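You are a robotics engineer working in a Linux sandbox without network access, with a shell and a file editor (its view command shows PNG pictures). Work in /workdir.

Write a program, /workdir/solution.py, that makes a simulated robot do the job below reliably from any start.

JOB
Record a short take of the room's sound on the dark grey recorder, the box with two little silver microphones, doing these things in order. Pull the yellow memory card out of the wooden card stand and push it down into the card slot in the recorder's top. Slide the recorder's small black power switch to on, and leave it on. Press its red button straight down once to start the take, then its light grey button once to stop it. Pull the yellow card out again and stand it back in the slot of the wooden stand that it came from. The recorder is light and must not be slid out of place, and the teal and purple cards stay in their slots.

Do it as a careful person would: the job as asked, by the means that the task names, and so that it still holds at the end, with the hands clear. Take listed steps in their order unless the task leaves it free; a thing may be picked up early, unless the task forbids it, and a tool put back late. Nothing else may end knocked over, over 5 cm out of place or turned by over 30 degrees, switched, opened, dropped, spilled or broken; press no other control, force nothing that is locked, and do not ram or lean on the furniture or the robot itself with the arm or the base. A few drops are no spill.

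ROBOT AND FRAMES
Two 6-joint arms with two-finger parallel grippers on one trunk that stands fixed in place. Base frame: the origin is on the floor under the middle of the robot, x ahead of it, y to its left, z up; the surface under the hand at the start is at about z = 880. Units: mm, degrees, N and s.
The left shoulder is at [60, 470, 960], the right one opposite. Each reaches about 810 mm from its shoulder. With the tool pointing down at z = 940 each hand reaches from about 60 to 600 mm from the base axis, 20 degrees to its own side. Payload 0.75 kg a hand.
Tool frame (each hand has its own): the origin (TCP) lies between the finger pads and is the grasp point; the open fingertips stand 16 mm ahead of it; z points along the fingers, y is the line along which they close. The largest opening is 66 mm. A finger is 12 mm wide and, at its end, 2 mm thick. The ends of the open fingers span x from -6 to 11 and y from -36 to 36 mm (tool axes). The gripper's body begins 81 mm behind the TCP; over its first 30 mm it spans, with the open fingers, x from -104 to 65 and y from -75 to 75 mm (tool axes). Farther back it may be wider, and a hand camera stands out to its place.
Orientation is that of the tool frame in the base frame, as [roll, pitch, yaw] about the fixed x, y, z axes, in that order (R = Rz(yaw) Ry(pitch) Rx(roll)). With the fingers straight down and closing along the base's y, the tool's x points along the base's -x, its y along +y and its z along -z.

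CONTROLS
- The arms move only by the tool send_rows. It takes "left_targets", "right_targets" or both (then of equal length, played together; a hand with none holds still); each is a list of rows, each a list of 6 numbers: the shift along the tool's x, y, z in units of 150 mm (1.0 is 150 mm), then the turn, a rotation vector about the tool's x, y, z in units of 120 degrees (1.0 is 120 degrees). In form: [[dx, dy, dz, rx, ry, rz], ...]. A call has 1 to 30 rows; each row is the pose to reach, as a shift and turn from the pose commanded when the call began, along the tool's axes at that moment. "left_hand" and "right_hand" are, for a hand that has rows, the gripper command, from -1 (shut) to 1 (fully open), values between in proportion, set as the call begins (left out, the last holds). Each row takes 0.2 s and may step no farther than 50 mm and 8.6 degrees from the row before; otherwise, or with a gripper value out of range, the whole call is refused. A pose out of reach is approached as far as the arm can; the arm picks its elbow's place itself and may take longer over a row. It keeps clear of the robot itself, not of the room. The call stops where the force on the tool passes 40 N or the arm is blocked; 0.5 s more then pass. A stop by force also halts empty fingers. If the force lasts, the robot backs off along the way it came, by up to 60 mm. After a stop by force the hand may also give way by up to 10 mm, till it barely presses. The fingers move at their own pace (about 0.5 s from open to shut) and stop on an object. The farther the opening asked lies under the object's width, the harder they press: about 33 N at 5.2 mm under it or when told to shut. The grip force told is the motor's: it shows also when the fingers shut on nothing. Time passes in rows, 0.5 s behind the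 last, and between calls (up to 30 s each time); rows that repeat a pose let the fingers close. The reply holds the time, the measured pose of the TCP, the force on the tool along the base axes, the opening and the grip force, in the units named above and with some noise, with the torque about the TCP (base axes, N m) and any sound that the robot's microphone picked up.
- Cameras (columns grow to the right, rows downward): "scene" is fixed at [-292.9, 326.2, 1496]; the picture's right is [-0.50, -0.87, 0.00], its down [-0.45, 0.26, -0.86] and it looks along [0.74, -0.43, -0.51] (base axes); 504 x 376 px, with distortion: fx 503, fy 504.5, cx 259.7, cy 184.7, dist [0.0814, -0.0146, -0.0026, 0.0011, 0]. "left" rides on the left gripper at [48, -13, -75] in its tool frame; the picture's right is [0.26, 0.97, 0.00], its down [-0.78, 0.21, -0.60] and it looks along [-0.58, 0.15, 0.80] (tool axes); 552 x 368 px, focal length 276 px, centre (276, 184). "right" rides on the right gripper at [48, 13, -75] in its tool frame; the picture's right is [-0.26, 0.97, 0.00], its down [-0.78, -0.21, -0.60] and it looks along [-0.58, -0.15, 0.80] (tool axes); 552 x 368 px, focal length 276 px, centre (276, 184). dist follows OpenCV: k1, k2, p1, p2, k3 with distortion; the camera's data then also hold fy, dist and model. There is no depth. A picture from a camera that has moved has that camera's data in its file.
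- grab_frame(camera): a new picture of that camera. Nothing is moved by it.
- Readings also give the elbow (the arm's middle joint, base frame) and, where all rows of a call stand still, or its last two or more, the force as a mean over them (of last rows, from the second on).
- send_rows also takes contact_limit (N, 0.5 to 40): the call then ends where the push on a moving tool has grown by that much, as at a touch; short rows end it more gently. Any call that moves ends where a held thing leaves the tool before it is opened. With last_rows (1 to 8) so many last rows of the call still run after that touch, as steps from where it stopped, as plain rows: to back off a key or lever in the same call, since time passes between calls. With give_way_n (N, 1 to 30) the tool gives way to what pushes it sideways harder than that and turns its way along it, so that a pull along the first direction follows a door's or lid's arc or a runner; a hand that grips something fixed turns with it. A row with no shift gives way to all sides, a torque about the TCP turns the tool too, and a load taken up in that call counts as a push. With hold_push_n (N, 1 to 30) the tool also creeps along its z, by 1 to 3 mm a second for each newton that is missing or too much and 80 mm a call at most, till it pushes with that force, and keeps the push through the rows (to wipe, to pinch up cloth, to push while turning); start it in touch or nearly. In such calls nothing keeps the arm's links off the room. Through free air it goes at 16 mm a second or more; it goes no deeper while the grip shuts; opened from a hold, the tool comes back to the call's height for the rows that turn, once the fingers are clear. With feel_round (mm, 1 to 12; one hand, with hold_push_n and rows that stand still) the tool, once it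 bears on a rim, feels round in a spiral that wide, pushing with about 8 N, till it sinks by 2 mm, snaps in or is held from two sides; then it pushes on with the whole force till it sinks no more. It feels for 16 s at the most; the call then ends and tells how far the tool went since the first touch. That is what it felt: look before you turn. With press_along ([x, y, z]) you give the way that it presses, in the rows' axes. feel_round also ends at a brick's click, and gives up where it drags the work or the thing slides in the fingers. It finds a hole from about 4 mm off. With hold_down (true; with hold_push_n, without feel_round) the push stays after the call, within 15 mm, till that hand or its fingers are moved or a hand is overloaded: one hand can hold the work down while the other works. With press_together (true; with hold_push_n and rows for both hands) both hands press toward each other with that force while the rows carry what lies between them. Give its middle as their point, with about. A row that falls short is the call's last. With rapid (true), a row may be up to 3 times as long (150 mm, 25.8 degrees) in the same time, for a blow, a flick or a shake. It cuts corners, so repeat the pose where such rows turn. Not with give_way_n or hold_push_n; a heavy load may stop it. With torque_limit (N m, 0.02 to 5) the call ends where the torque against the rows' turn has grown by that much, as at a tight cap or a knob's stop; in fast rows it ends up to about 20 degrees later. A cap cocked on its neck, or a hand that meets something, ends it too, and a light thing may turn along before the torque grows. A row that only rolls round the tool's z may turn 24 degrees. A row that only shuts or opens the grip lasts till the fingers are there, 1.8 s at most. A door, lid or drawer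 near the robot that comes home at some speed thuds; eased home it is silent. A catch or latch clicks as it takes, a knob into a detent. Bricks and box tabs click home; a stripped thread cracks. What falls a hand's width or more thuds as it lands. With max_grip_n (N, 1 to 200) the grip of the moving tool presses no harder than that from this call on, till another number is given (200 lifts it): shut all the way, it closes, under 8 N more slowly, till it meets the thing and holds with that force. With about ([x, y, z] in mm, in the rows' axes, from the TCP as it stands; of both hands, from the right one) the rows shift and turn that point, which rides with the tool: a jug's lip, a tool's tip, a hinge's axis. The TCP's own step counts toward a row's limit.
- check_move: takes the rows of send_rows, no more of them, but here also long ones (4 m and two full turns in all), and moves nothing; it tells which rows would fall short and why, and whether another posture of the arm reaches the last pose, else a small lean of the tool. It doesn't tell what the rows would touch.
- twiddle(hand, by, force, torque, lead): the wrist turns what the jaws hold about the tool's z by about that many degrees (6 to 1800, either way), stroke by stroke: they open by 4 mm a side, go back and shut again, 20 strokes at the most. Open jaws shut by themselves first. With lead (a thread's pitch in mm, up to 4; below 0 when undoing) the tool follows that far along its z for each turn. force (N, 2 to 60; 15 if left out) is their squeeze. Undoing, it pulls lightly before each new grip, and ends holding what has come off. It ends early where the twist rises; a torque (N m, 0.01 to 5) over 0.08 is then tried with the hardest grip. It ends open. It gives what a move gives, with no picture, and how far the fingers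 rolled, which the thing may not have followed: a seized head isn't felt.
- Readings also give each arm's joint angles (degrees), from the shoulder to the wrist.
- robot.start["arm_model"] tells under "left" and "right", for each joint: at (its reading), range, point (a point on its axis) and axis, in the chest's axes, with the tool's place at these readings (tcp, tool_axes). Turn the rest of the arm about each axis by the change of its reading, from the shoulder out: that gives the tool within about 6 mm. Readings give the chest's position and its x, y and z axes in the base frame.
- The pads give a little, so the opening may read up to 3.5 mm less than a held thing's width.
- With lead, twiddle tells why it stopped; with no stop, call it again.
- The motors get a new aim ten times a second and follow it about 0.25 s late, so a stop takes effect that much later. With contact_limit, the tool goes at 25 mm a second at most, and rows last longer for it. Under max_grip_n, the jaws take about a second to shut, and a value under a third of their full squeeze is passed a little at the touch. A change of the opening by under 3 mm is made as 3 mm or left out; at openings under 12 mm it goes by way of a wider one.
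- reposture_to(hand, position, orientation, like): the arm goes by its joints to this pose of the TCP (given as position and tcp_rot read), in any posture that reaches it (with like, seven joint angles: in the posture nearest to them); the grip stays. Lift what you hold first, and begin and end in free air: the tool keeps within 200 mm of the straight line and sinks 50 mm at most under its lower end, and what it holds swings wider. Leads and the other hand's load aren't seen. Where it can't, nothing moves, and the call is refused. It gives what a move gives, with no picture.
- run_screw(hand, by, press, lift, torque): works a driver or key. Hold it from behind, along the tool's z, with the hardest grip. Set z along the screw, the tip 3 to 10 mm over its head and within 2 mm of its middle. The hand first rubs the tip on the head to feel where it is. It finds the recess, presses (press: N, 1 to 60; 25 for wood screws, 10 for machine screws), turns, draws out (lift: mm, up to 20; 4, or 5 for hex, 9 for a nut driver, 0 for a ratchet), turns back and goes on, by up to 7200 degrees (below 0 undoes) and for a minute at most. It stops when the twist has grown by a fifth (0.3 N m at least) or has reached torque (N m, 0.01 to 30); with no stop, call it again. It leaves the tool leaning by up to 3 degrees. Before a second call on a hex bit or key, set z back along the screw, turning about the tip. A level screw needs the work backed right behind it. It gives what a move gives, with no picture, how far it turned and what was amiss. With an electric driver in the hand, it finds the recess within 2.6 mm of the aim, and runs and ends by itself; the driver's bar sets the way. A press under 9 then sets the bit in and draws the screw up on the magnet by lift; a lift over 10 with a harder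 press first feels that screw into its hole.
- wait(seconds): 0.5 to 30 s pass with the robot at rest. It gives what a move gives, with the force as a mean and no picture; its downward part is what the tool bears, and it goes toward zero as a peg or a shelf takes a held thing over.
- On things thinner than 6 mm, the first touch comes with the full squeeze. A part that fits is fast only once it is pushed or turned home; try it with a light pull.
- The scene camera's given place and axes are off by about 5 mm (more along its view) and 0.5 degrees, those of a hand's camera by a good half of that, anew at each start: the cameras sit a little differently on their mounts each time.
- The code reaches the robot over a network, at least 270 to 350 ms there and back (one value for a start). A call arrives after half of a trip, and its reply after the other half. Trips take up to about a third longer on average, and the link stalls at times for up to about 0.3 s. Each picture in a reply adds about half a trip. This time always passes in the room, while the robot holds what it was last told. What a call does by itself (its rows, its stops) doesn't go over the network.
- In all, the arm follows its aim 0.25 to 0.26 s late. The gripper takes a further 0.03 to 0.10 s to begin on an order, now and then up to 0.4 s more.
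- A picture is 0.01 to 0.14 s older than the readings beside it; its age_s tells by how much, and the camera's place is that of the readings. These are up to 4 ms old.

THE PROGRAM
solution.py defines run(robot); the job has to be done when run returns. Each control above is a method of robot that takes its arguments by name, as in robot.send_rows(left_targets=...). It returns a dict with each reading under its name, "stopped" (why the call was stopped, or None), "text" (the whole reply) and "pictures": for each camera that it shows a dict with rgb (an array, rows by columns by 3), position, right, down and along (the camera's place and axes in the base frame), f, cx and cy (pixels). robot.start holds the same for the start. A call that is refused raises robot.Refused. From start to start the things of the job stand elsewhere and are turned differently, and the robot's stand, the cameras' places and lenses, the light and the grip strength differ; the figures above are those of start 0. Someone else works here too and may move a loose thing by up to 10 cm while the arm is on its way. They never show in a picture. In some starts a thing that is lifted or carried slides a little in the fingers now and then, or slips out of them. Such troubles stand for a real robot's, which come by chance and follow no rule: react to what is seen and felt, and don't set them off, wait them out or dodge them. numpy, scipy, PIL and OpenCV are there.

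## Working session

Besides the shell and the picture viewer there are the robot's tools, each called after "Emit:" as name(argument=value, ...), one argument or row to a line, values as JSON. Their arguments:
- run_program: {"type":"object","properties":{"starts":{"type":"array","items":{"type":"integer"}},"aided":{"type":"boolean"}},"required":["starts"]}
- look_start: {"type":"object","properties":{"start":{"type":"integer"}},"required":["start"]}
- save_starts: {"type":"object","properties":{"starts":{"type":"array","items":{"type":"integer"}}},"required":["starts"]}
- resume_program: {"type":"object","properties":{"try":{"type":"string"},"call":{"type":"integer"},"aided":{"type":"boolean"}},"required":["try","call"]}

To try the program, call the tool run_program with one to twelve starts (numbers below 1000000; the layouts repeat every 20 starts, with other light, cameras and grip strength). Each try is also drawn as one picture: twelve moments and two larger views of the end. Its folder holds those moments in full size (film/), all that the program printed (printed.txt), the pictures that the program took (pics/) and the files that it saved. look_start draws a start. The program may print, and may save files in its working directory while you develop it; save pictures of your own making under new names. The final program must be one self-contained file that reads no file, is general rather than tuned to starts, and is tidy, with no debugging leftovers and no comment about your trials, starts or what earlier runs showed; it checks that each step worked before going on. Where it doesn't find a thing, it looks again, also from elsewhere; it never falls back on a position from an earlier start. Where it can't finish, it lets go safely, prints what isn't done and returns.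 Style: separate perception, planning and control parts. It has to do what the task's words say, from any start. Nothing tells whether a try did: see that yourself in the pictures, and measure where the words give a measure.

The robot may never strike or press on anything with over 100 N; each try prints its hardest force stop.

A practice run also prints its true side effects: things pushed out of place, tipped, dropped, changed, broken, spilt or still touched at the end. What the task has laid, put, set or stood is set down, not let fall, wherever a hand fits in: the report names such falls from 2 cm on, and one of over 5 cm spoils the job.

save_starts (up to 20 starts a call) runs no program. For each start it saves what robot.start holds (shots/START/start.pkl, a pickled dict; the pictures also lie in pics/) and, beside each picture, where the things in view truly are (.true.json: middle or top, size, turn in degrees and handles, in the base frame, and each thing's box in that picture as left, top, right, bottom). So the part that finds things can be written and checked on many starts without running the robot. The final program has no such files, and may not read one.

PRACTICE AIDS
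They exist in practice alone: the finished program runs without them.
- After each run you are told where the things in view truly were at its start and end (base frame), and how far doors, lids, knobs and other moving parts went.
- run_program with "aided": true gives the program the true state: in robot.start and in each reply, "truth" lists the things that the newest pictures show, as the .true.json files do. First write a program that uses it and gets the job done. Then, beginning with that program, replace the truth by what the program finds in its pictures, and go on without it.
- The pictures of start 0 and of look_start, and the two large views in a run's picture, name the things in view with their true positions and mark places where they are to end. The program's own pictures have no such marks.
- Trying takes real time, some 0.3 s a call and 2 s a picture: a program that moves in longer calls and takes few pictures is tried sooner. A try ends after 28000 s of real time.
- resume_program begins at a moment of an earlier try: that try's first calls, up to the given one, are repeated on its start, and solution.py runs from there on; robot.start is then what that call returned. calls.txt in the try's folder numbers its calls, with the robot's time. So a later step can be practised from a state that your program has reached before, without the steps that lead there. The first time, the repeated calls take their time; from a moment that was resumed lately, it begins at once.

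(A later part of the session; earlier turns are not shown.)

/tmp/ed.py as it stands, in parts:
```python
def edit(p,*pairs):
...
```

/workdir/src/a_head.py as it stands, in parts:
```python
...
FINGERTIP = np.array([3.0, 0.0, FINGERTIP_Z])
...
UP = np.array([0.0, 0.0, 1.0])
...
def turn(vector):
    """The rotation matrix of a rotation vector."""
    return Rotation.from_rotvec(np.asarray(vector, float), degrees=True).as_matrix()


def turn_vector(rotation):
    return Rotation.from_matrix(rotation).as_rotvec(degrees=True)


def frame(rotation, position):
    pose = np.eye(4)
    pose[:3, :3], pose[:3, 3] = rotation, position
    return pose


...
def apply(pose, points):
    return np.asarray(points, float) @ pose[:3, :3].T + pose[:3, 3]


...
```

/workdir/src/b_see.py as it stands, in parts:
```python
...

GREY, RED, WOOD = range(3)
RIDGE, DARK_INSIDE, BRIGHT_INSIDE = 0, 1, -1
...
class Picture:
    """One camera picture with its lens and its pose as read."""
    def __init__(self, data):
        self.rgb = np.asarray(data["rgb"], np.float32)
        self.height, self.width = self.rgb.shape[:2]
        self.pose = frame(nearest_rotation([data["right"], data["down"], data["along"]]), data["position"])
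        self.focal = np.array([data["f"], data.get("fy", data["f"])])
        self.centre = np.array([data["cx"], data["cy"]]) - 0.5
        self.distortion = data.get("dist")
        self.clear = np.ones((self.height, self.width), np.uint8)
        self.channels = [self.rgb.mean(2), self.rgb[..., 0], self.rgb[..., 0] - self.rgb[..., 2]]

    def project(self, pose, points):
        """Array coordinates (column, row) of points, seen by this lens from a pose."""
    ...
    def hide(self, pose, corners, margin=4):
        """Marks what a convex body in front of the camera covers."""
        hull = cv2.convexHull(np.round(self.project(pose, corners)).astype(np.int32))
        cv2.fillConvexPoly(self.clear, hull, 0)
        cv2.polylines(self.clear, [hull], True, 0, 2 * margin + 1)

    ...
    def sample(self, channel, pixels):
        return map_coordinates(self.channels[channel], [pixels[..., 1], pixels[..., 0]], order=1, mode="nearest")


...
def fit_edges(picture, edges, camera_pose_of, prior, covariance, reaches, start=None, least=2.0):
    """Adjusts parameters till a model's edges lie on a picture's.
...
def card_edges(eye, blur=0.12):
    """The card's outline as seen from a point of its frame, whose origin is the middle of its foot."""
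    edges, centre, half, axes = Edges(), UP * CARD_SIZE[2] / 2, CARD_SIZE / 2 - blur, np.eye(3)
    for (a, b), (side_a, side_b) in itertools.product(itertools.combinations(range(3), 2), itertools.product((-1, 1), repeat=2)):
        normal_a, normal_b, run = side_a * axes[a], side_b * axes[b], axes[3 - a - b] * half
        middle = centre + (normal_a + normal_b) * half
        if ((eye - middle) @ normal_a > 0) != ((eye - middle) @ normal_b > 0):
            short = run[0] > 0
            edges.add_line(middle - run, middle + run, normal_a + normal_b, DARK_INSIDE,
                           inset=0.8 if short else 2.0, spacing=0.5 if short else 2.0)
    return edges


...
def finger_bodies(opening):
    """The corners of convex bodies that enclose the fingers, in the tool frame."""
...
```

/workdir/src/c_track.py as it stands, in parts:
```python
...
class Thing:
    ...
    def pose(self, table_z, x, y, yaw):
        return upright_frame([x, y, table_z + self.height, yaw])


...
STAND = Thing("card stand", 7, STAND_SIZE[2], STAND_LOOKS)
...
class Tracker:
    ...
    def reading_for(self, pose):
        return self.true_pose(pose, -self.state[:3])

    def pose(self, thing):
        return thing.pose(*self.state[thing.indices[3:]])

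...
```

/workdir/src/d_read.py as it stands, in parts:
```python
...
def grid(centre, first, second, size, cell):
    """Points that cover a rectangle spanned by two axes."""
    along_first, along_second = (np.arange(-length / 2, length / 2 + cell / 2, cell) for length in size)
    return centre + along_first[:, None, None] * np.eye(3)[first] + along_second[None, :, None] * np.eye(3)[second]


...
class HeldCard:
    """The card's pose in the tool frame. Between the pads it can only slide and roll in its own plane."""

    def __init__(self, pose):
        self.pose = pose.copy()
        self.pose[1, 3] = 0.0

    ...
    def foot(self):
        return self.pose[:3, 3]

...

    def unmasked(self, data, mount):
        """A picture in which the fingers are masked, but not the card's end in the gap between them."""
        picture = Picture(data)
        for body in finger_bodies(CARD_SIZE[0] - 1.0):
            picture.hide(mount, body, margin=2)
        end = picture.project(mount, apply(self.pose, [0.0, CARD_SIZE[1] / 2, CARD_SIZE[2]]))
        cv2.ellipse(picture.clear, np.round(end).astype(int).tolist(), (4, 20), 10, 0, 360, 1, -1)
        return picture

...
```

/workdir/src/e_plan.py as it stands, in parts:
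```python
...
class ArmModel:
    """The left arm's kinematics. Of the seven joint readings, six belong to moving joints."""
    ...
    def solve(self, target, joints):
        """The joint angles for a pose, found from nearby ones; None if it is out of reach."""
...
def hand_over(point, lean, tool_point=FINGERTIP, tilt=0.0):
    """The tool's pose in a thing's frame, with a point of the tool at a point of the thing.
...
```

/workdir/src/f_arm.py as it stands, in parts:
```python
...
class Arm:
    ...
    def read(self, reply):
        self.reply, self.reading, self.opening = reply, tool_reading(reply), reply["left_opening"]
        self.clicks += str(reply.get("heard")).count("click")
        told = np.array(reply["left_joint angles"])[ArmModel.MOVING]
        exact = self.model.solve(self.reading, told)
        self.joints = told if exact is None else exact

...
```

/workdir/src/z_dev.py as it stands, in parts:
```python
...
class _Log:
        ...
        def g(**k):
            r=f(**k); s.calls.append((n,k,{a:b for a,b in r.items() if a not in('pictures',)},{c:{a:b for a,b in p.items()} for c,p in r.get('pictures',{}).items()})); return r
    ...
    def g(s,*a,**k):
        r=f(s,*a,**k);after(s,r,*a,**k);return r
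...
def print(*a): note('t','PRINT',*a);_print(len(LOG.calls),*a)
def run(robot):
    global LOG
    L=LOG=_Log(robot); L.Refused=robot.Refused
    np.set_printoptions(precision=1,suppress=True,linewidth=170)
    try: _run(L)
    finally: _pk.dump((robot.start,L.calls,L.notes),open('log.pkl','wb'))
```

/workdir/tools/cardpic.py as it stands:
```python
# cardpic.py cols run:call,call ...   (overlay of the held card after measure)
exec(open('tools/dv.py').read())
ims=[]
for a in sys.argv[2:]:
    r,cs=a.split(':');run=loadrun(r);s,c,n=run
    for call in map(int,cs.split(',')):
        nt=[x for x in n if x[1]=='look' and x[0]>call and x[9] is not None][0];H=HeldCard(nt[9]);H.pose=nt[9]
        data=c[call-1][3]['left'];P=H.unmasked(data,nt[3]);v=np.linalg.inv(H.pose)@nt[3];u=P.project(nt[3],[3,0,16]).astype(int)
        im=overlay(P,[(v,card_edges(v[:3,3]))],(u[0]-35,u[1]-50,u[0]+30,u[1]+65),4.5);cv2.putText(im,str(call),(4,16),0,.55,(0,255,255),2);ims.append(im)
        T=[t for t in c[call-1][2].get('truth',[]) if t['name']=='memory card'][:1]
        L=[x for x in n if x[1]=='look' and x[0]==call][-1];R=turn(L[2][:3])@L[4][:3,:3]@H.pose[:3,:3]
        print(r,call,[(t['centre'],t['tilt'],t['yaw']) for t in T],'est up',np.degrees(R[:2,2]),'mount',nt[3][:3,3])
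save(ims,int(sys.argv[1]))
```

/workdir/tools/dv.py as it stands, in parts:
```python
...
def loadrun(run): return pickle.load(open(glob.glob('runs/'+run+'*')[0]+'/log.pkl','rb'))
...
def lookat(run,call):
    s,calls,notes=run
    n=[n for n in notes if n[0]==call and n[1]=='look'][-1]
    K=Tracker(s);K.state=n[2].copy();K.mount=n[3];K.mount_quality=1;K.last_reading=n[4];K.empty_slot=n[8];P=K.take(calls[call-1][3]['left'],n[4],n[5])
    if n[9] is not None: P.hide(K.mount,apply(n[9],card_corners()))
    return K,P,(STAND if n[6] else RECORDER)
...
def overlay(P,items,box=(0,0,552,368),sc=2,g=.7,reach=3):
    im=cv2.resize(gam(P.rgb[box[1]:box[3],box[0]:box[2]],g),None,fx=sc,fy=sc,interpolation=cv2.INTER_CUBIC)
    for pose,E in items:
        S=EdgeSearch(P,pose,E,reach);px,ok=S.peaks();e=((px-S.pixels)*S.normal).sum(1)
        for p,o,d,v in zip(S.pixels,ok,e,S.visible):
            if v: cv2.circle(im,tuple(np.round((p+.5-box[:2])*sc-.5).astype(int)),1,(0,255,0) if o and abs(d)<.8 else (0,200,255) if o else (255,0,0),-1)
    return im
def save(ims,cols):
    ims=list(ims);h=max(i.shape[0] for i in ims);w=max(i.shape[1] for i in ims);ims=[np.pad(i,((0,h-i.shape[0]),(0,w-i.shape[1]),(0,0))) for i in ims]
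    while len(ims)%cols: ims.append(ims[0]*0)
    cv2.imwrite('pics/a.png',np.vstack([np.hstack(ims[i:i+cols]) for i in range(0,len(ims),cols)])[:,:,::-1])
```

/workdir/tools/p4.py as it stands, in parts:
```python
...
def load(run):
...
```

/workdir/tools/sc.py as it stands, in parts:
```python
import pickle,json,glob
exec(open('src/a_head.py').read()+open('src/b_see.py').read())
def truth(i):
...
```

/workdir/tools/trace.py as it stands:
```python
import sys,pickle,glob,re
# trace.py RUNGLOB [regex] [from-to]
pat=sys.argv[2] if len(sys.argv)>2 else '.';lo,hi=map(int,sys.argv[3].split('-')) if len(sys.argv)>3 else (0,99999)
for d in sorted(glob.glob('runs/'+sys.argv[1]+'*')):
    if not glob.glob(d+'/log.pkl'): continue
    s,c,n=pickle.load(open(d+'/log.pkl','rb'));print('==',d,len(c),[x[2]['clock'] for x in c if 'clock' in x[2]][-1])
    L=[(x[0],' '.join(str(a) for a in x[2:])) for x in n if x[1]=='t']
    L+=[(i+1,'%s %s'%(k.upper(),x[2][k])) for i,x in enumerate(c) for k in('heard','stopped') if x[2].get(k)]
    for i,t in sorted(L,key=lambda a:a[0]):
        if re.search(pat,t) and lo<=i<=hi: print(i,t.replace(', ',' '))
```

```bash
cd /workdir; python tools/trace.py 016_start2 . 0-40 | cut -c1-220; cat tools/dv.py tools/fp.py; cat runs/016_start2/printed.txt
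```

```text
== runs/016_start2 25 50.7
0 calib 0.87 [45.9 -14.6 -72.8]
1 guess True [303.0 170.0 0.0]
2 guess True [279.0 -4.0 0.0]
3 move [0.2 0.7 -4.4] [-0.1 -0.5 -0.1 0.5 -0.0 -0.1] 112.3
4 calib 0.93 [45.9 -14.6 -72.9]
4 relocate reco 0.44 [293.0 175.1 0.0]
4 refine reco main True (316 358) [2.1 -2.3 -0.6 884.6 296.0 177.9 3.3 279.0 -4.0 0.0]
5 move [-0.1 -0.2 3.2] [-0.3 -0.0 -0.0 0.9 0.2 -0.3] 114.7
6 refine card other False (316 358) [2.1 -2.3 -0.6 884.6 296.0 177.9 3.3 279.0 -4.0 0.0]
6 refine reco main True (315 345) [2.2 -2.2 -1.3 884.2 296.8 177.5 2.4 279.7 -4.3 0.0]
7 move [0.5 3.2 -12.2] [-0.1 -1.0 -0.4 0.6 -0.1 -0.6] 104.1
8 relocate card 0.66 [271.0 2.1 0.0]
8 refine card main True (109 114) [2.0 -2.3 -1.6 880.5 296.8 177.5 2.1 273.8 1.6 2.1]
9 move [2.0 -1.1 7.5] [-0.0 -0.5 0.3 0.8 -0.7 -0.5] 120.6
10 relocate card 0.39 [274.4 3.0 0.0]
10 refine card main True (58 58) [2.0 -2.3 -1.7 880.3 296.8 177.5 2.0 275.1 -2.0 2.0]
11 move [-2.1 2.5 -6.4] [-0.1 -0.6 -0.7 0.8 0.0 -0.4] 101.1
12 relocate card 0.69 [274.3 0.2 0.0]
12 refine card main True (94 94) [2.0 -2.5 -1.8 882.3 296.8 177.4 1.9 274.6 -0.8 1.4]
13 move [-0.1 -0.3 -0.3] [-0.1 -0.7 -0.5 0.4 -0.2 -0.0] 100.4
14 move [2.1 -3.0 7.3] [-0.3 -0.2 0.3 0.5 0.0 -0.4] 115.1
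15 move [-2.6 -0.6 -2.3] [-0.2 -0.2 -0.6 0.0 0.3 -0.3] 94.8
16 guess True [279.0 -4.0 0.0]
17 move [1.7 3.3 -4.0] [0.0 -0.4 -0.9 0.2 -0.1 0.2] 104.0
18 relocate card 0.68 [272.9 3.5 0.0]
18 refine card main True (107 116) [2.1 -2.9 -2.0 881.5 296.8 177.4 1.8 274.2 0.9 1.5]
19 move [3.2 -2.1 3.8] [-0.1 -0.4 -0.3 1.2 -0.1 -0.8] 120.9
20 relocate card 0.38 [274.7 2.0 0.0]
20 refine card main True (52 54) [2.0 -3.0 -2.1 881.2 296.8 177.4 1.7 276.9 -2.7 1.9]
21 move [-2.4 0.9 -5.2] [-0.2 -0.6 -1.1 1.2 0.4 -0.9] 100.8
22 relocate card 0.68 [276.4 -0.7 0.0]
22 refine card main True (96 96) [2.1 -3.0 -2.2 882.3 296.8 177.4 1.6 274.6 -0.9 1.1]
22 PRINT Stopped because the card stand can't be found. Not done: finding the recorder and the yellow card; putting the yellow card into the recorder; switching the recorder on; starting the take; stopping the take; stan
23 move [1.1 -0.9 1.1] [-0.1 -0.8 -0.5 0.7 -0.1 -0.3] 99.7
24 move [0.7 -4.5 5.9] [-0.6 -0.2 -0.1 0.6 0.8 -0.4] 115.3
25 move [-4.2 -0.1 0.8] [-0.2 0.4 -0.5 -0.2 0.3 -0.3] 94.4
import sys,pickle,glob,time
sys.path.insert(0,'tools')
exec(''.join(open(f).read() for f in sorted(glob.glob('src/[a-y]_*.py'))))
np.set_printoptions(precision=2,suppress=True,linewidth=170)
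def loadrun(run): return pickle.load(open(glob.glob('runs/'+run+'*')[0]+'/log.pkl','rb'))
def gam(a,g=.7): return (255*(np.clip(a,0,255)/255.)**g).astype(np.uint8)
def lookat(run,call):
    s,calls,notes=run
    n=[n for n in notes if n[0]==call and n[1]=='look'][-1]
    K=Tracker(s);K.state=n[2].copy();K.mount=n[3];K.mount_quality=1;K.last_reading=n[4];K.empty_slot=n[8];P=K.take(calls[call-1][3]['left'],n[4],n[5])
    if n[9] is not None: P.hide(K.mount,apply(n[9],card_corners()))
    return K,P,(STAND if n[6] else RECORDER)
def fitpic(run,call,box=(0,0,552,368),sc=1):
    K,P,th=lookat(run,call);v=K.view(th,P);E=recorder_edges() if th is RECORDER else stand_edges(v[:3,3],K.empty_slot)
    P.rgb=P.rgb*(.75+.25*P.clear[...,None]);im=overlay(P,[(v,E)],box,sc);cv2.putText(im,str(call),(4,16),0,.55,(0,255,255),2);return im
def overlay(P,items,box=(0,0,552,368),sc=2,g=.7,reach=3):
    im=cv2.resize(gam(P.rgb[box[1]:box[3],box[0]:box[2]],g),None,fx=sc,fy=sc,interpolation=cv2.INTER_CUBIC)
    for pose,E in items:
        S=EdgeSearch(P,pose,E,reach);px,ok=S.peaks();e=((px-S.pixels)*S.normal).sum(1)
        for p,o,d,v in zip(S.pixels,ok,e,S.visible):
            if v: cv2.circle(im,tuple(np.round((p+.5-box[:2])*sc-.5).astype(int)),1,(0,255,0) if o and abs(d)<.8 else (0,200,255) if o else (255,0,0),-1)
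    return im
def save(ims,cols):
    ims=list(ims);h=max(i.shape[0] for i in ims);w=max(i.shape[1] for i in ims);ims=[np.pad(i,((0,h-i.shape[0]),(0,w-i.shape[1]),(0,0))) for i in ims]
    while len(ims)%cols: ims.append(ims[0]*0)
    cv2.imwrite('pics/a.png',np.vstack([np.hstack(ims[i:i+cols]) for i in range(0,len(ims),cols)])[:,:,::-1])
# fp.py box scale cols run:call,call run:call
exec(open('tools/dv.py').read())
box=tuple(map(int,sys.argv[1].split(',')));ims=[]
for a in sys.argv[4:]:
    r,cs=a.split(':');run=loadrun(r);ims+=[fitpic(run,int(c),box,float(sys.argv[2])) for c in cs.split(',')]
save(ims,int(sys.argv[3]))
22 Stopped because the card stand can't be found. Not done: finding the recorder and the yellow card; putting the yellow card into the recorder; switching the recorder on; starting the take; stopping the take; standing the yellow card back in its slot.
```

```bash
cd /workdir; python tools/fp.py 0,0,552,368 1 3 016_start2:8,10,12
```

```text
(no output)
```

View /workdir/pics/a.png

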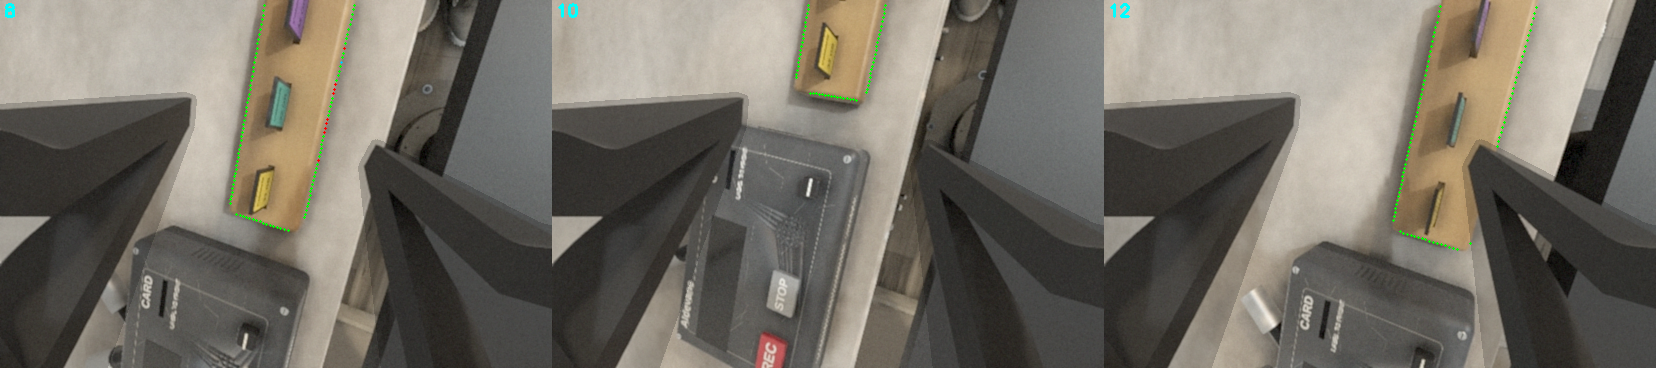

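```bash
cd /workdir; python tools/trace.py 016 'card [TF]' | cut -c1-160; python - <<'E'
exec(open('tools/dv.py').read())
s,c,n=loadrun('016_start2');M=ArmModel(s);print(M.limits)
K,P,th=lookat((s,c,n),8)
j=np.array(c[6][2]['left_joint angles'])[M.MOVING];print(j)
M.limits=M.limits*3+np.array([[-50],[50]])
for tilt in (25,20,15): print(tilt,M.solve(K.reading_for(K.pose(STAND)@hand_over(np.array([-25,15,60.]),25,tilt=tilt)),j))
E
```

```text
== runs/016_start2 25 50.7
== runs/016_start4 372 488.3
35 card True 1.27 [-0.2 4.4 -2.9 0.0] [-6.8 0.1 37.3] 24.7
102 card True 1.11 [0.2 -4.3 -2.5 -0.2] [-3.8 -0.1 41.4] 24.5
133 card True 1.01 [0.1 0.0 -0.3 0.2] [-4.1 -0.2 41.5] 24.7
170 card True 0.99 [0.1 0.1 0.3 0.1] [-4.1 -0.3 41.2] 24.9
== runs/016_start5 255 319.2
49 card False 0.75 [-0.1 0.7 -1.2 2.9] [-3.9 0.0 35.3] 25.2
51 card True 1.54 [0.2 0.2 -0.5 -0.5] [-4.0 -0.2 35.7] 24.8
174 card False 0.67 [0.4 -1.8 -3.2 -16.7] [-4.4 0.0 35.2] 25.3
176 card True 1.44 [0.1 -0.8 -0.3 -1.1] [-3.4 -0.1 36.0] 24.2
208 card False 0.78 [-0.2 0.5 -0.6 3.0] [-3.4 -0.1 36.0] 24.2
210 card True 1.44 [-0.0 0.1 -0.0 0.4] [-3.6 -0.1 35.9] 24.6
== runs/016_start7 662 779.7
35 card True 1.41 [-0.4 0.7 3.2 -4.5] [-3.7 0.3 30.4] 30.5
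261 card True 1.12 [-0.9 0.7 5.3 -7.2] [-1.6 0.6 30.1] 27.3
356 card True 1.36 [-0.3 -0.6 -2.4 -3.9] [-0.9 0.9 32.7] 23.3
393 card True 1.25 [0.3 -0.2 1.5 -1.7] [0.5 0.6 31.5] 21.6
491 card True 1.3 [0.6 0.9 9.4 -0.6] [3.4 -0.7 22.5] 21.0
526 card True 1.41 [0.0 0.8 0.6 2.1] [2.5 -0.7 21.7] 23.1
630 card True 1.41 [0.1 -0.5 0.0 -1.4] [3.2 -0.8 21.9] 21.6
[[-175. -104.    2. -175. -105. -175.]
 [ 175.   70.  178.  175.  126.  175.]]
[ 71.8   9.1 104.1 -19.8  37.2 171.7]
25 [ 73.41   7.51 104.95 -23.01  37.69 176.98]
20 [ 71.06   7.75 103.42 -13.46  38.77 169.38]
15 [ 68.7    8.25 101.84  -4.57  40.6  162.5 ]
```

```bash
cd /workdir; python tools/cardpic.py 5 016_start4:35,102 016_start5:49,51 016_start7:35,261,356,393,491,526
```

```text
016_start4 35 [([432.0, 49.0, 957.0], 1, -89.0)] est up [-1.05 -0.08] mount [ 49.88 -15.29 -79.33]
016_start4 102 [([426.0, 39.0, 959.0], 1, -88.0)] est up [-0.39  0.78] mount [ 49.88 -15.29 -79.33]
016_start5 49 [([315.0, 47.0, 957.0], 1, -90.0)] est up [-0.36  0.12] mount [ 46.33 -11.25 -69.88]
016_start5 51 [([347.0, 19.0, 942.0], 1, -89.0)] est up [-0.63  0.58] mount [ 46.33 -11.25 -69.88]
016_start7 35 [([497.0, 47.0, 954.0], 0, -90.0)] est up [1.53 4.33] mount [ 46.04 -13.77 -76.42]
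016_start7 261 [([493.0, 38.0, 954.0], 2, -89.0)] est up [3.91 6.9 ] mount [ 46.04 -13.77 -76.42]
016_start7 356 [([496.0, 45.0, 949.0], 3, -88.0)] est up [3.86 4.4 ] mount [ 46.04 -13.77 -76.42]
016_start7 393 [([461.0, 49.0, 949.0], 6, -78.0)] est up [3.54 2.24] mount [ 46.04 -13.77 -76.42]
016_start7 491 [([459.0, 49.0, 952.0], 6, -77.0)] est up [3.36 1.57] mount [ 46.04 -13.77 -76.42]
016_start7 526 [([459.0, 49.0, 941.0], 7, -79.0)] est up [ 3.66 -0.91] mount [ 46.04 -13.77 -76.42]
```

View /workdir/pics/a.png

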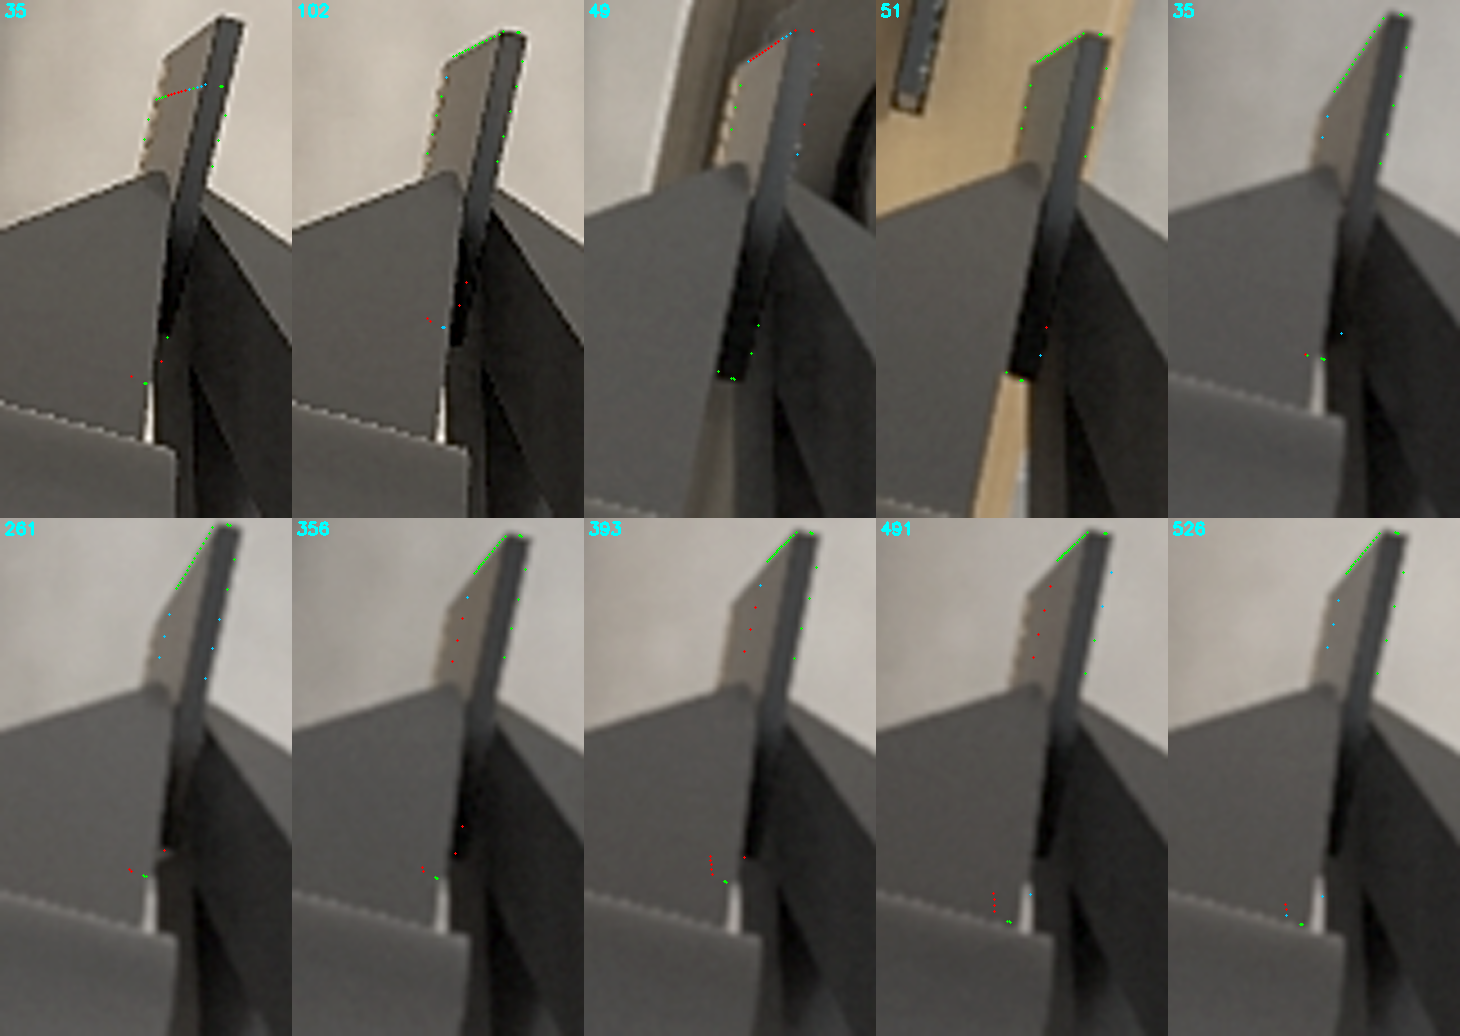

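```bash
cd /workdir; cat tools/ed.py; cat > /tmp/prof.py <<'E'
exec(open('tools/dv.py').read())
import matplotlib; matplotlib.use('Agg'); import matplotlib.pyplot as plt
E
python /tmp/prof.py 2>&1 | tail -1
cat > tools/cards.py <<'E'
# collects all logged held-card pictures: (name, call, data, mount, pose at grip, truth, est. tool rotation)
def cardcases(pat='01[2-9]'):
    out=[]
    for d in sorted(glob.glob('runs/'+pat+'*')):
        if not glob.glob(d+'/log.pkl'): continue
        s,c,n=pickle.load(open(d+'/log.pkl','rb'))
        looks=[x for x in n if x[1]=='look' and len(x)>9]
        first=None
        for x in n:
            if x[1]=='look' and len(x)>9:
                if x[9] is None: first=None
                elif first is None: first=x[9]
            if x[1]=='t' and x[2]=='card':
                L=[l for l in looks if l[0]==x[0]]
                if not L or first is None: continue
                L=L[-1];T=[t for t in c[x[0]-1][2].get('truth',[]) if t['name']=='memory card'][:1]
                out.append((d[5:],x[0],c[x[0]-1][3]['left'],L[3],first,T,turn(L[2][:3])@L[4][:3,:3]))
    return out
E
python - <<'E'
exec(open('tools/dv.py').read());exec(open('tools/cards.py').read())
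C=cardcases();print(len(C));pickle.dump(C,open('/tmp/cards.pkl','wb'))
for name,call,data,mount,pose,T,R in C[::3]:
    P=Picture(data);v=np.linalg.inv(pose)@mount
    pts=grid(UP*32,1,0,(44,2.5),0.5);g=P.sample(GREY,P.project(v,pts))
    print(name,call,' '.join('%d'%a for a in g.min(1)[::2]))
E
```

```text
def edit(p,*pairs):
    p='/workdir/src/'+p;s=open(p).read()
    for old,new in pairs:
        if isinstance(old,tuple):
            a=s.index(old[0]);b=s.index(old[1],a) if old[1] else len(s);s=s[:a]+new+s[b:]
        else:
            assert s.count(old)==1,(p,old,s.count(old));s=s.replace(old,new)
    open(p,'w').write(s)
ModuleNotFoundError: No module named 'matplotlib'
35
014_start0 41 149 148 150 151 151 151 151 148 145 143 105 36 36 33 36 35 34 34 30 32 30 28 27 25 12 10 10 5 2 1 0 0 0 0 8 9 13 9 13 11 28 63 97 55 42
015_start1 38 160 162 163 164 164 166 168 169 166 167 104 40 40 40 39 34 31 30 32 30 31 29 24 6 8 1 2 0 0 2 2 2 0 0 17 18 16 18 14 71 62 55 41 39 45
015_start1 59 157 159 160 164 162 164 165 164 162 159 159 41 38 39 38 33 30 29 30 31 29 27 24 7 8 2 2 0 0 0 2 2 1 1 17 17 14 14 14 70 60 52 36 36 41
015_start1 201 176 177 177 177 178 180 181 181 181 180 138 45 43 39 39 38 37 36 32 32 30 29 22 7 9 1 1 1 0 2 1 2 1 1 21 20 18 48 46 46 46 45 47 46 47
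015_start7 43 152 151 150 149 151 152 152 151 152 154 143 36 36 37 36 37 37 37 37 38 35 35 33 33 31 18 14 12 6 4 4 3 3 2 7 9 13 12 11 11 44 52 48 46 47
015_start7 85 140 138 138 138 139 139 137 137 138 136 135 46 33 33 32 32 33 31 33 30 29 29 29 27 27 14 8 8 4 2 2 2 1 3 5 8 8 8 11 10 41 48 42 39 40
016_start4 35 166 169 170 171 171 171 170 168 164 165 58 44 41 40 39 39 39 36 34 33 31 28 26 27 25 6 7 0 1 1 1 0 0 0 12 11 14 11 12 14 15 41 39 56 49
016_start4 170 191 190 189 193 193 191 190 190 191 195 195 177 47 57 58 51 41 52 50 38 36 38 38 36 32 5 8 1 0 1 1 0 0 0 0 16 18 13 18 18 16 48 44 65 56
016_start5 174 48 48 49 49 50 49 45 43 39 38 48 48 48 45 45 44 44 40 37 36 34 33 16 11 6 3 4 2 2 2 2 1 2 4 20 21 25 30 38 41 39 39 38 39 38
016_start5 210 119 119 117 120 124 123 117 115 119 122 39 42 46 44 45 44 43 40 38 37 33 28 14 9 6 3 3 0 0 2 2 0 1 3 15 23 40 70 73 65 66 68 63 54 58
016_start7 356 143 141 141 141 143 144 144 145 145 144 126 31 34 34 34 34 34 33 33 34 33 31 29 27 24 19 13 15 22 28 36 38 47 46 47 46 46 46 46 55 51 45 43 41 44
016_start7 526 162 161 161 161 162 163 162 163 162 162 103 35 36 37 37 38 40 37 39 39 36 33 33 28 24 15 10 15 21 26 36 34 47 48 48 47 46 47 45 56 50 43 41 42 43
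```

```bash
cd /workdir; python - <<'E'
exec(open('tools/ed.py').read())
edit('b_see.py',('GREY, RED, WOOD = range(3)','GREY, RED, BLUE, WOOD = range(4)'),
('self.rgb[..., 0], self.rgb[..., 0] - self.rgb[..., 2]]','self.rgb[..., 0], self.rgb[..., 2], self.rgb[..., 0] - self.rgb[..., 2]]'),
('''normal_a + normal_b, DARK_INSIDE,
                           inset=0.8 if short else 2.0, spacing=0.5 if short else 2.0)''','''normal_a + normal_b, DARK_INSIDE, channel=BLUE,
                           inset=0.8 if short else 1.8, spacing=0.5 if short else 1.2 if run[1] > 0 else 3.0)'''))
edit('d_read.py',(('    def unmasked(self',None),'''    def outline(self, data, mount):
        """The picture without the fingers, which hide all but the card's far end."""
        picture = Picture(data)
        for body in finger_bodies(0.0):
            picture.hide(mount, body, margin=3)
        return picture

    def measure(self, data, mount):
        """Fits the card's outline against a light background; tells whether that worked."""
        picture = self.outline(data, mount)
        pivot = apply(np.linalg.inv(self.pose), FINGERTIP - [0, 0, 4]) * [0, 1, 1]

        def pose_of(x):
            rotation = turn([x[3], x[4], 0.0])
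            return self.pose @ frame(rotation, x[:3] + pivot - rotation @ pivot)

        def view_of(x):
            return np.linalg.inv(pose_of(x)) @ mount

        def fit_from(state):
            for reaches in ((6, 4), (3, 2)):
                edges = card_edges(view_of(state)[:3, 3])
                fit = fit_edges(picture, edges, view_of, np.zeros(5), self.SPREAD, reaches, state, least=10.0)
                state = fit.state
            directions = np.abs(edges.along).argmax(1)
            return np.mean([fit.fitting[directions == axis].sum() / max(fit.seen[directions == axis].sum(), 2) for axis in range(3)]), fit

        best_score, best = 0.0, None
        for slide, roll in itertools.product((0, -2.5, 2.5, -5, 5), (0, -8, 8, -16, 16)):
            score, fit = fit_from(np.array([0.0, slide, 0.0, roll, 0.0]))
            if score > best_score + 0.05:
                best_score, best = score, fit
            if best_score > 0.9:
                break
        self.quality = (round(best_score, 2), None if best is None else best.state)
        if best_score < 0.8:
            return False
        self.pose = pose_of(best.state)
        return True
'''),('''    def __init__(self, pose):
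        self.pose = pose.copy()''','''    SPREAD = np.diag([0.4, 5.0, 1.0, 10.0, 0.6]) ** 2

    def __init__(self, pose):
        self.pose = pose.copy()'''))
E
cat > tools/cardtest.py <<'E'
exec(open('tools/dv.py').read())
C=pickle.load(open('/tmp/cards.pkl','rb'));ims=[]
sel=sys.argv[1:] 
for i,(name,call,data,mount,pose,T,R) in enumerate(C):
    H=HeldCard(pose);H.pose=pose.copy();ok=H.measure(data,mount)
    up=np.degrees((R@H.pose[:3,:3])[:2,2])
    print(i,name,call,ok,H.quality[0],H.quality[1],'dfoot',(np.linalg.inv(pose)@H.pose)[:3,3],'up',up,[(t['tilt']) for t in T])
    if str(i) in sel:
        P=H.outline(data,mount);v=np.linalg.inv(H.pose)@mount;u=P.project(mount,[3,0,16]).astype(int)
        im=overlay(P,[(v,card_edges(v[:3,3]))],(u[0]-25,u[1]-48,u[0]+25,u[1]+5),5);cv2.putText(im,str(i),(4,16),0,.55,(0,255,255),2);ims.append(im)
if ims: save(ims,6)
E
python tools/cardtest.py $(seq 0 2 34)
```

```text
0 014_start0 41 True 0.98 [ 0.17 -0.02 -0.19  0.4   0.16] dfoot [ 0.12  0.11 -0.22] up [-0.62  0.03] [0]
1 014_start0 70 True 1.0 [ 0.43  0.29 -0.46  2.33  0.33] dfoot [ 0.32  1.06 -0.61] up [-0.07 -2.63] [2]
2 014_start0 198 True 0.95 [ 0.24  0.07 -0.24 -0.3   0.13] dfoot [ 0.19 -0.04 -0.22] up [-0.6   0.54] [1]
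3 015_start1 38 True 0.97 [ 0.76 -0.28 -0.56 -0.47 -0.32] dfoot [ 0.89 -0.47 -0.53] up [-1.74  0.52] [2]
4 015_start1 45 True 0.97 [ 0.77 -0.23 -0.57 -0.39 -0.32] dfoot [ 0.9  -0.39 -0.54] up [-0.34 -1.31] [2]
5 015_start1 52 True 0.97 [ 0.77 -0.17 -0.57 -0.34 -0.31] dfoot [ 0.9  -0.31 -0.55] up [-0.13 -0.74] [2]
6 015_start1 59 True 0.97 [ 0.77 -0.1  -0.57 -0.31 -0.32] dfoot [ 0.9  -0.22 -0.55] up [-0.29 -1.12] [2]
7 015_start1 66 True 0.97 [ 0.59  0.   -0.46 -0.3  -0.19] dfoot [ 0.67 -0.12 -0.44] up [-0.19 -0.65] [2]
8 015_start1 73 True 1.0 [ 0.55  0.06 -0.44 -0.21 -0.11] dfoot [ 0.59 -0.02 -0.43] up [-0.27 -0.69] [2]
9 015_start1 201 True 0.97 [ 0.14 -0.13  0.04 -0.63 -0.48] dfoot [ 0.34 -0.38  0.08] up [-0.5   0.58] [1]
10 015_start3 36 True 1.0 [ 0.17  0.23 -0.01 -0.47 -0.43] dfoot [0.35 0.03 0.02] up [-1.21  0.58] [1]
11 015_start3 159 True 1.0 [ 0.33 -0.16 -0.23  0.42 -0.29] dfoot [ 0.44  0.02 -0.25] up [-1.38 -0.37] [1]
12 015_start7 43 True 0.97 [ 0.66 -0.03 -0.77  4.33  0.11] dfoot [ 0.62  1.72 -1.05] up [ 0.25 -5.43] [2]
13 015_start7 51 True 0.97 [ 0.67 -0.01 -0.77  4.27  0.11] dfoot [ 0.63  1.7  -1.05] up [-1.44 -4.64] [1]
14 015_start7 78 True 0.97 [ 0.68  0.17 -0.79  4.36  0.11] dfoot [ 0.63  1.93 -1.07] up [-1.15 -4.51] [2]
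15 015_start7 85 True 0.93 [ 0.71  0.44 -0.82  6.98  0.13] dfoot [ 0.66  3.26 -1.21] up [-1.9  -6.64] [1]
16 015_start7 93 True 0.96 [ 1.01  0.57 -1.15  1.69  0.16] dfoot [ 0.94  1.24 -1.28] up [-1.63 -1.62] [0]
17 015_start7 99 True 1.0 [ 1.04  0.49 -1.2   0.99  0.18] dfoot [ 0.97  0.89 -1.27] up [-2.09 -0.88] [0]
18 016_start4 35 True 1.0 [ 0.3  -0.27 -0.45  1.01  0.55] dfoot [ 0.07  0.16 -0.56] up [-0.53 -1.1 ] [1]
19 016_start4 102 True 0.98 [ 0.68  0.74 -0.65  0.05 -0.15] dfoot [ 0.74  0.76 -0.66] up [-0.54  0.54] [1]
20 016_start4 133 True 1.0 [ 0.76  0.79 -0.69  0.15 -0.28] dfoot [ 0.88  0.85 -0.7 ] up [-1.   -0.16] [1]
21 016_start4 170 True 1.0 [ 0.76  0.83 -0.69  0.26 -0.27] dfoot [ 0.87  0.94 -0.71] up [-0.79  0.4 ] [1]
22 016_start5 49 False 0.0 None dfoot [ 0. -0.  0.] up [-0.36  0.12] [1]
23 016_start5 51 True 0.97 [ 0.24  0.25 -0.08 -0.11 -0.35] dfoot [ 0.39  0.21 -0.08] up [-0.98  0.22] [1]
24 016_start5 174 False 0.22 [ 0.4  -3.67 -0.19 -0.03 -0.36] dfoot [-0.  0.  0.] up [-0.38  0.21] [2]
25 016_start5 176 True 1.0 [ 0.18 -0.66  0.02 -0.11 -0.49] dfoot [ 0.38 -0.71  0.03] up [-0.25 -0.17] [1]
26 016_start5 208 False 0.0 None dfoot [-0.  0.  0.] up [-0.03 -0.8 ] [1]
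27 016_start5 210 True 1.0 [ 0.17 -0.66  0.02 -0.21 -0.48] dfoot [ 0.37 -0.75  0.04] up [-0.42 -1.3 ] [2]
28 016_start7 35 True 0.91 [-0.66 -0.12  0.56 -3.96 -0.3 ] dfoot [-0.55 -1.67  0.89] up [1.23 3.78] [0]
29 016_start7 261 False 0.6 [-1.08 -0.77  0.57 -5.17 -0.34] dfoot [0. 0. 0.] up [ 3.87 -0.25] [2]
30 016_start7 356 False 0.71 [-1.1  -0.41  0.58 -9.38 -0.38] dfoot [0. 0. 0.] up [ 3.82 -6.7 ] [3]
31 016_start7 393 False 0.69 [ -0.83  -0.77   0.44 -10.92  -0.36] dfoot [0. 0. 0.] up [  5.45 -10.41] [6]
32 016_start7 491 False 0.71 [ -0.87  -0.91   0.47 -11.79  -0.35] dfoot [0. 0. 0.] up [  5.6  -11.62] [6]
33 016_start7 526 False 0.6 [-0.9  -0.64  0.48 -9.28 -0.41] dfoot [0. 0. 0.] up [  5.47 -12.06] [7]
34 016_start7 630 False 0.69 [ -0.93  -0.93   0.48 -11.81  -0.36] dfoot [0. 0. 0.] up [  5.42 -10.3 ] [3]
```

View /workdir/pics/a.png

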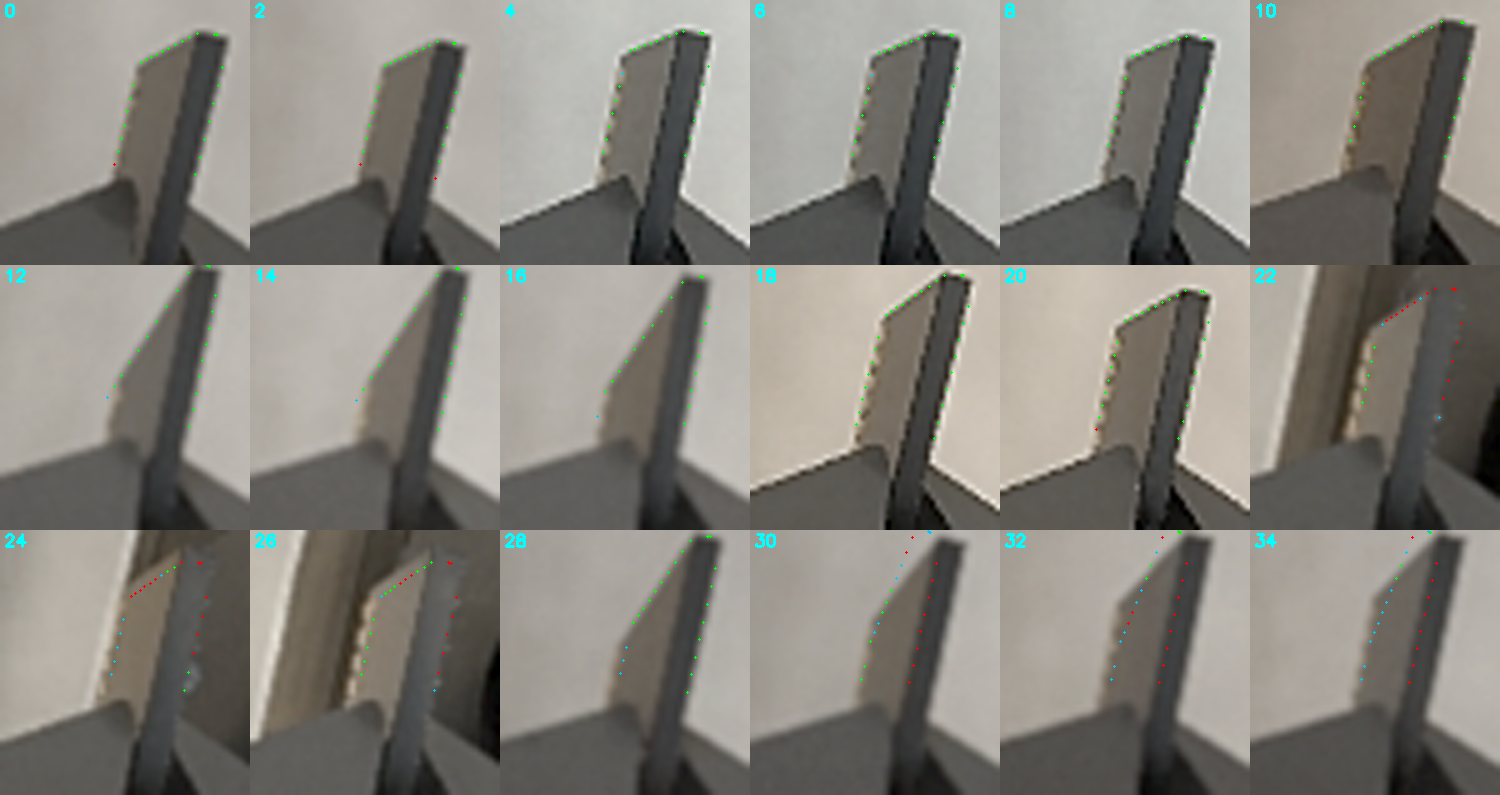

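```bash
cd /workdir; python - <<'E'
exec(open('tools/dv.py').read())
C=pickle.load(open('/tmp/cards.pkl','rb'))
for i in (0,3,12,16,18,28):
    name,call,data,mount,pose,T,R=C[i]
    H=HeldCard(pose);l0=H.lean;f0=H.foot.copy();H.measure(data,mount)
    print(name,'lean',round(l0,1),round(H.lean,1),'foot',f0,H.foot,'mount',mount[:3,3],'rot vs tool',turn_vector(pose[:3,:3]@np.linalg.inv(np.linalg.inv(hand_over(np.zeros(3),l0))[:3,:3])),'tool lean',np.degrees(np.arcsin(R[:2,2])))
E
python tools/trace.py 015_start7 calib;python tools/trace.py 016_start7 calib
```

```text
014_start0 lean 25.0 25.4 foot [-1.27  0.   30.97] [-1.46 -0.12 31.12] mount [ 50.79 -13.06 -76.26] rot vs tool [ 0.37 -0.    0.23] tool lean [ -0.05 -25.46]
015_start1 lean 24.9 24.5 foot [-3.3   0.   34.94] [-3.08 -0.9  35.61] mount [ 49.59 -11.7  -71.12] rot vs tool [ 0.45 -0.    0.97] tool lean [  1.7 -25. ]
015_start7 lean 35.6 39.9 foot [-6.56  0.   33.32] [-8.56 -0.65 33.17] mount [ 46.05 -13.78 -76.42] rot vs tool [ 1.27 -0.    1.  ] tool lean [ -0.65 -34.5 ]
015_start7 lean 35.6 37.3 foot [-6.56  0.   33.32] [-8.3  -0.98 33.62] mount [ 46.05 -13.78 -76.42] rot vs tool [ 1.27 -0.    1.  ] tool lean [  0.45 -35.66]
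016_start4 lean 24.7 25.7 foot [-1.58  0.   36.47] [-1.96 -0.08 36.91] mount [ 49.88 -15.29 -79.33] rot vs tool [ 0.4 -0.   0.7] tool lean [ -0.2  -24.61]
016_start7 lean 35.0 31.0 foot [-6.6   0.   32.76] [-4.71  0.52 32.97] mount [ 46.04 -13.77 -76.42] rot vs tool [-1.6   0.   -1.01] tool lean [  0.4  -34.82]
== runs/015_start7 122 179.0
0 calib 0.66 [46.0 -13.6 -76.5]
4 calib 0.9 [46.1 -13.7 -76.5]
6 calib 0.91 [46.1 -13.7 -76.6]
8 calib 1.0 [46.1 -13.8 -76.4]
== runs/016_start7 662 779.7
0 calib 0.66 [46.0 -13.6 -76.5]
4 calib 0.9 [46.1 -13.7 -76.5]
6 calib 0.9 [46.1 -13.7 -76.5]
8 calib 1.0 [46.0 -13.8 -76.4]
```

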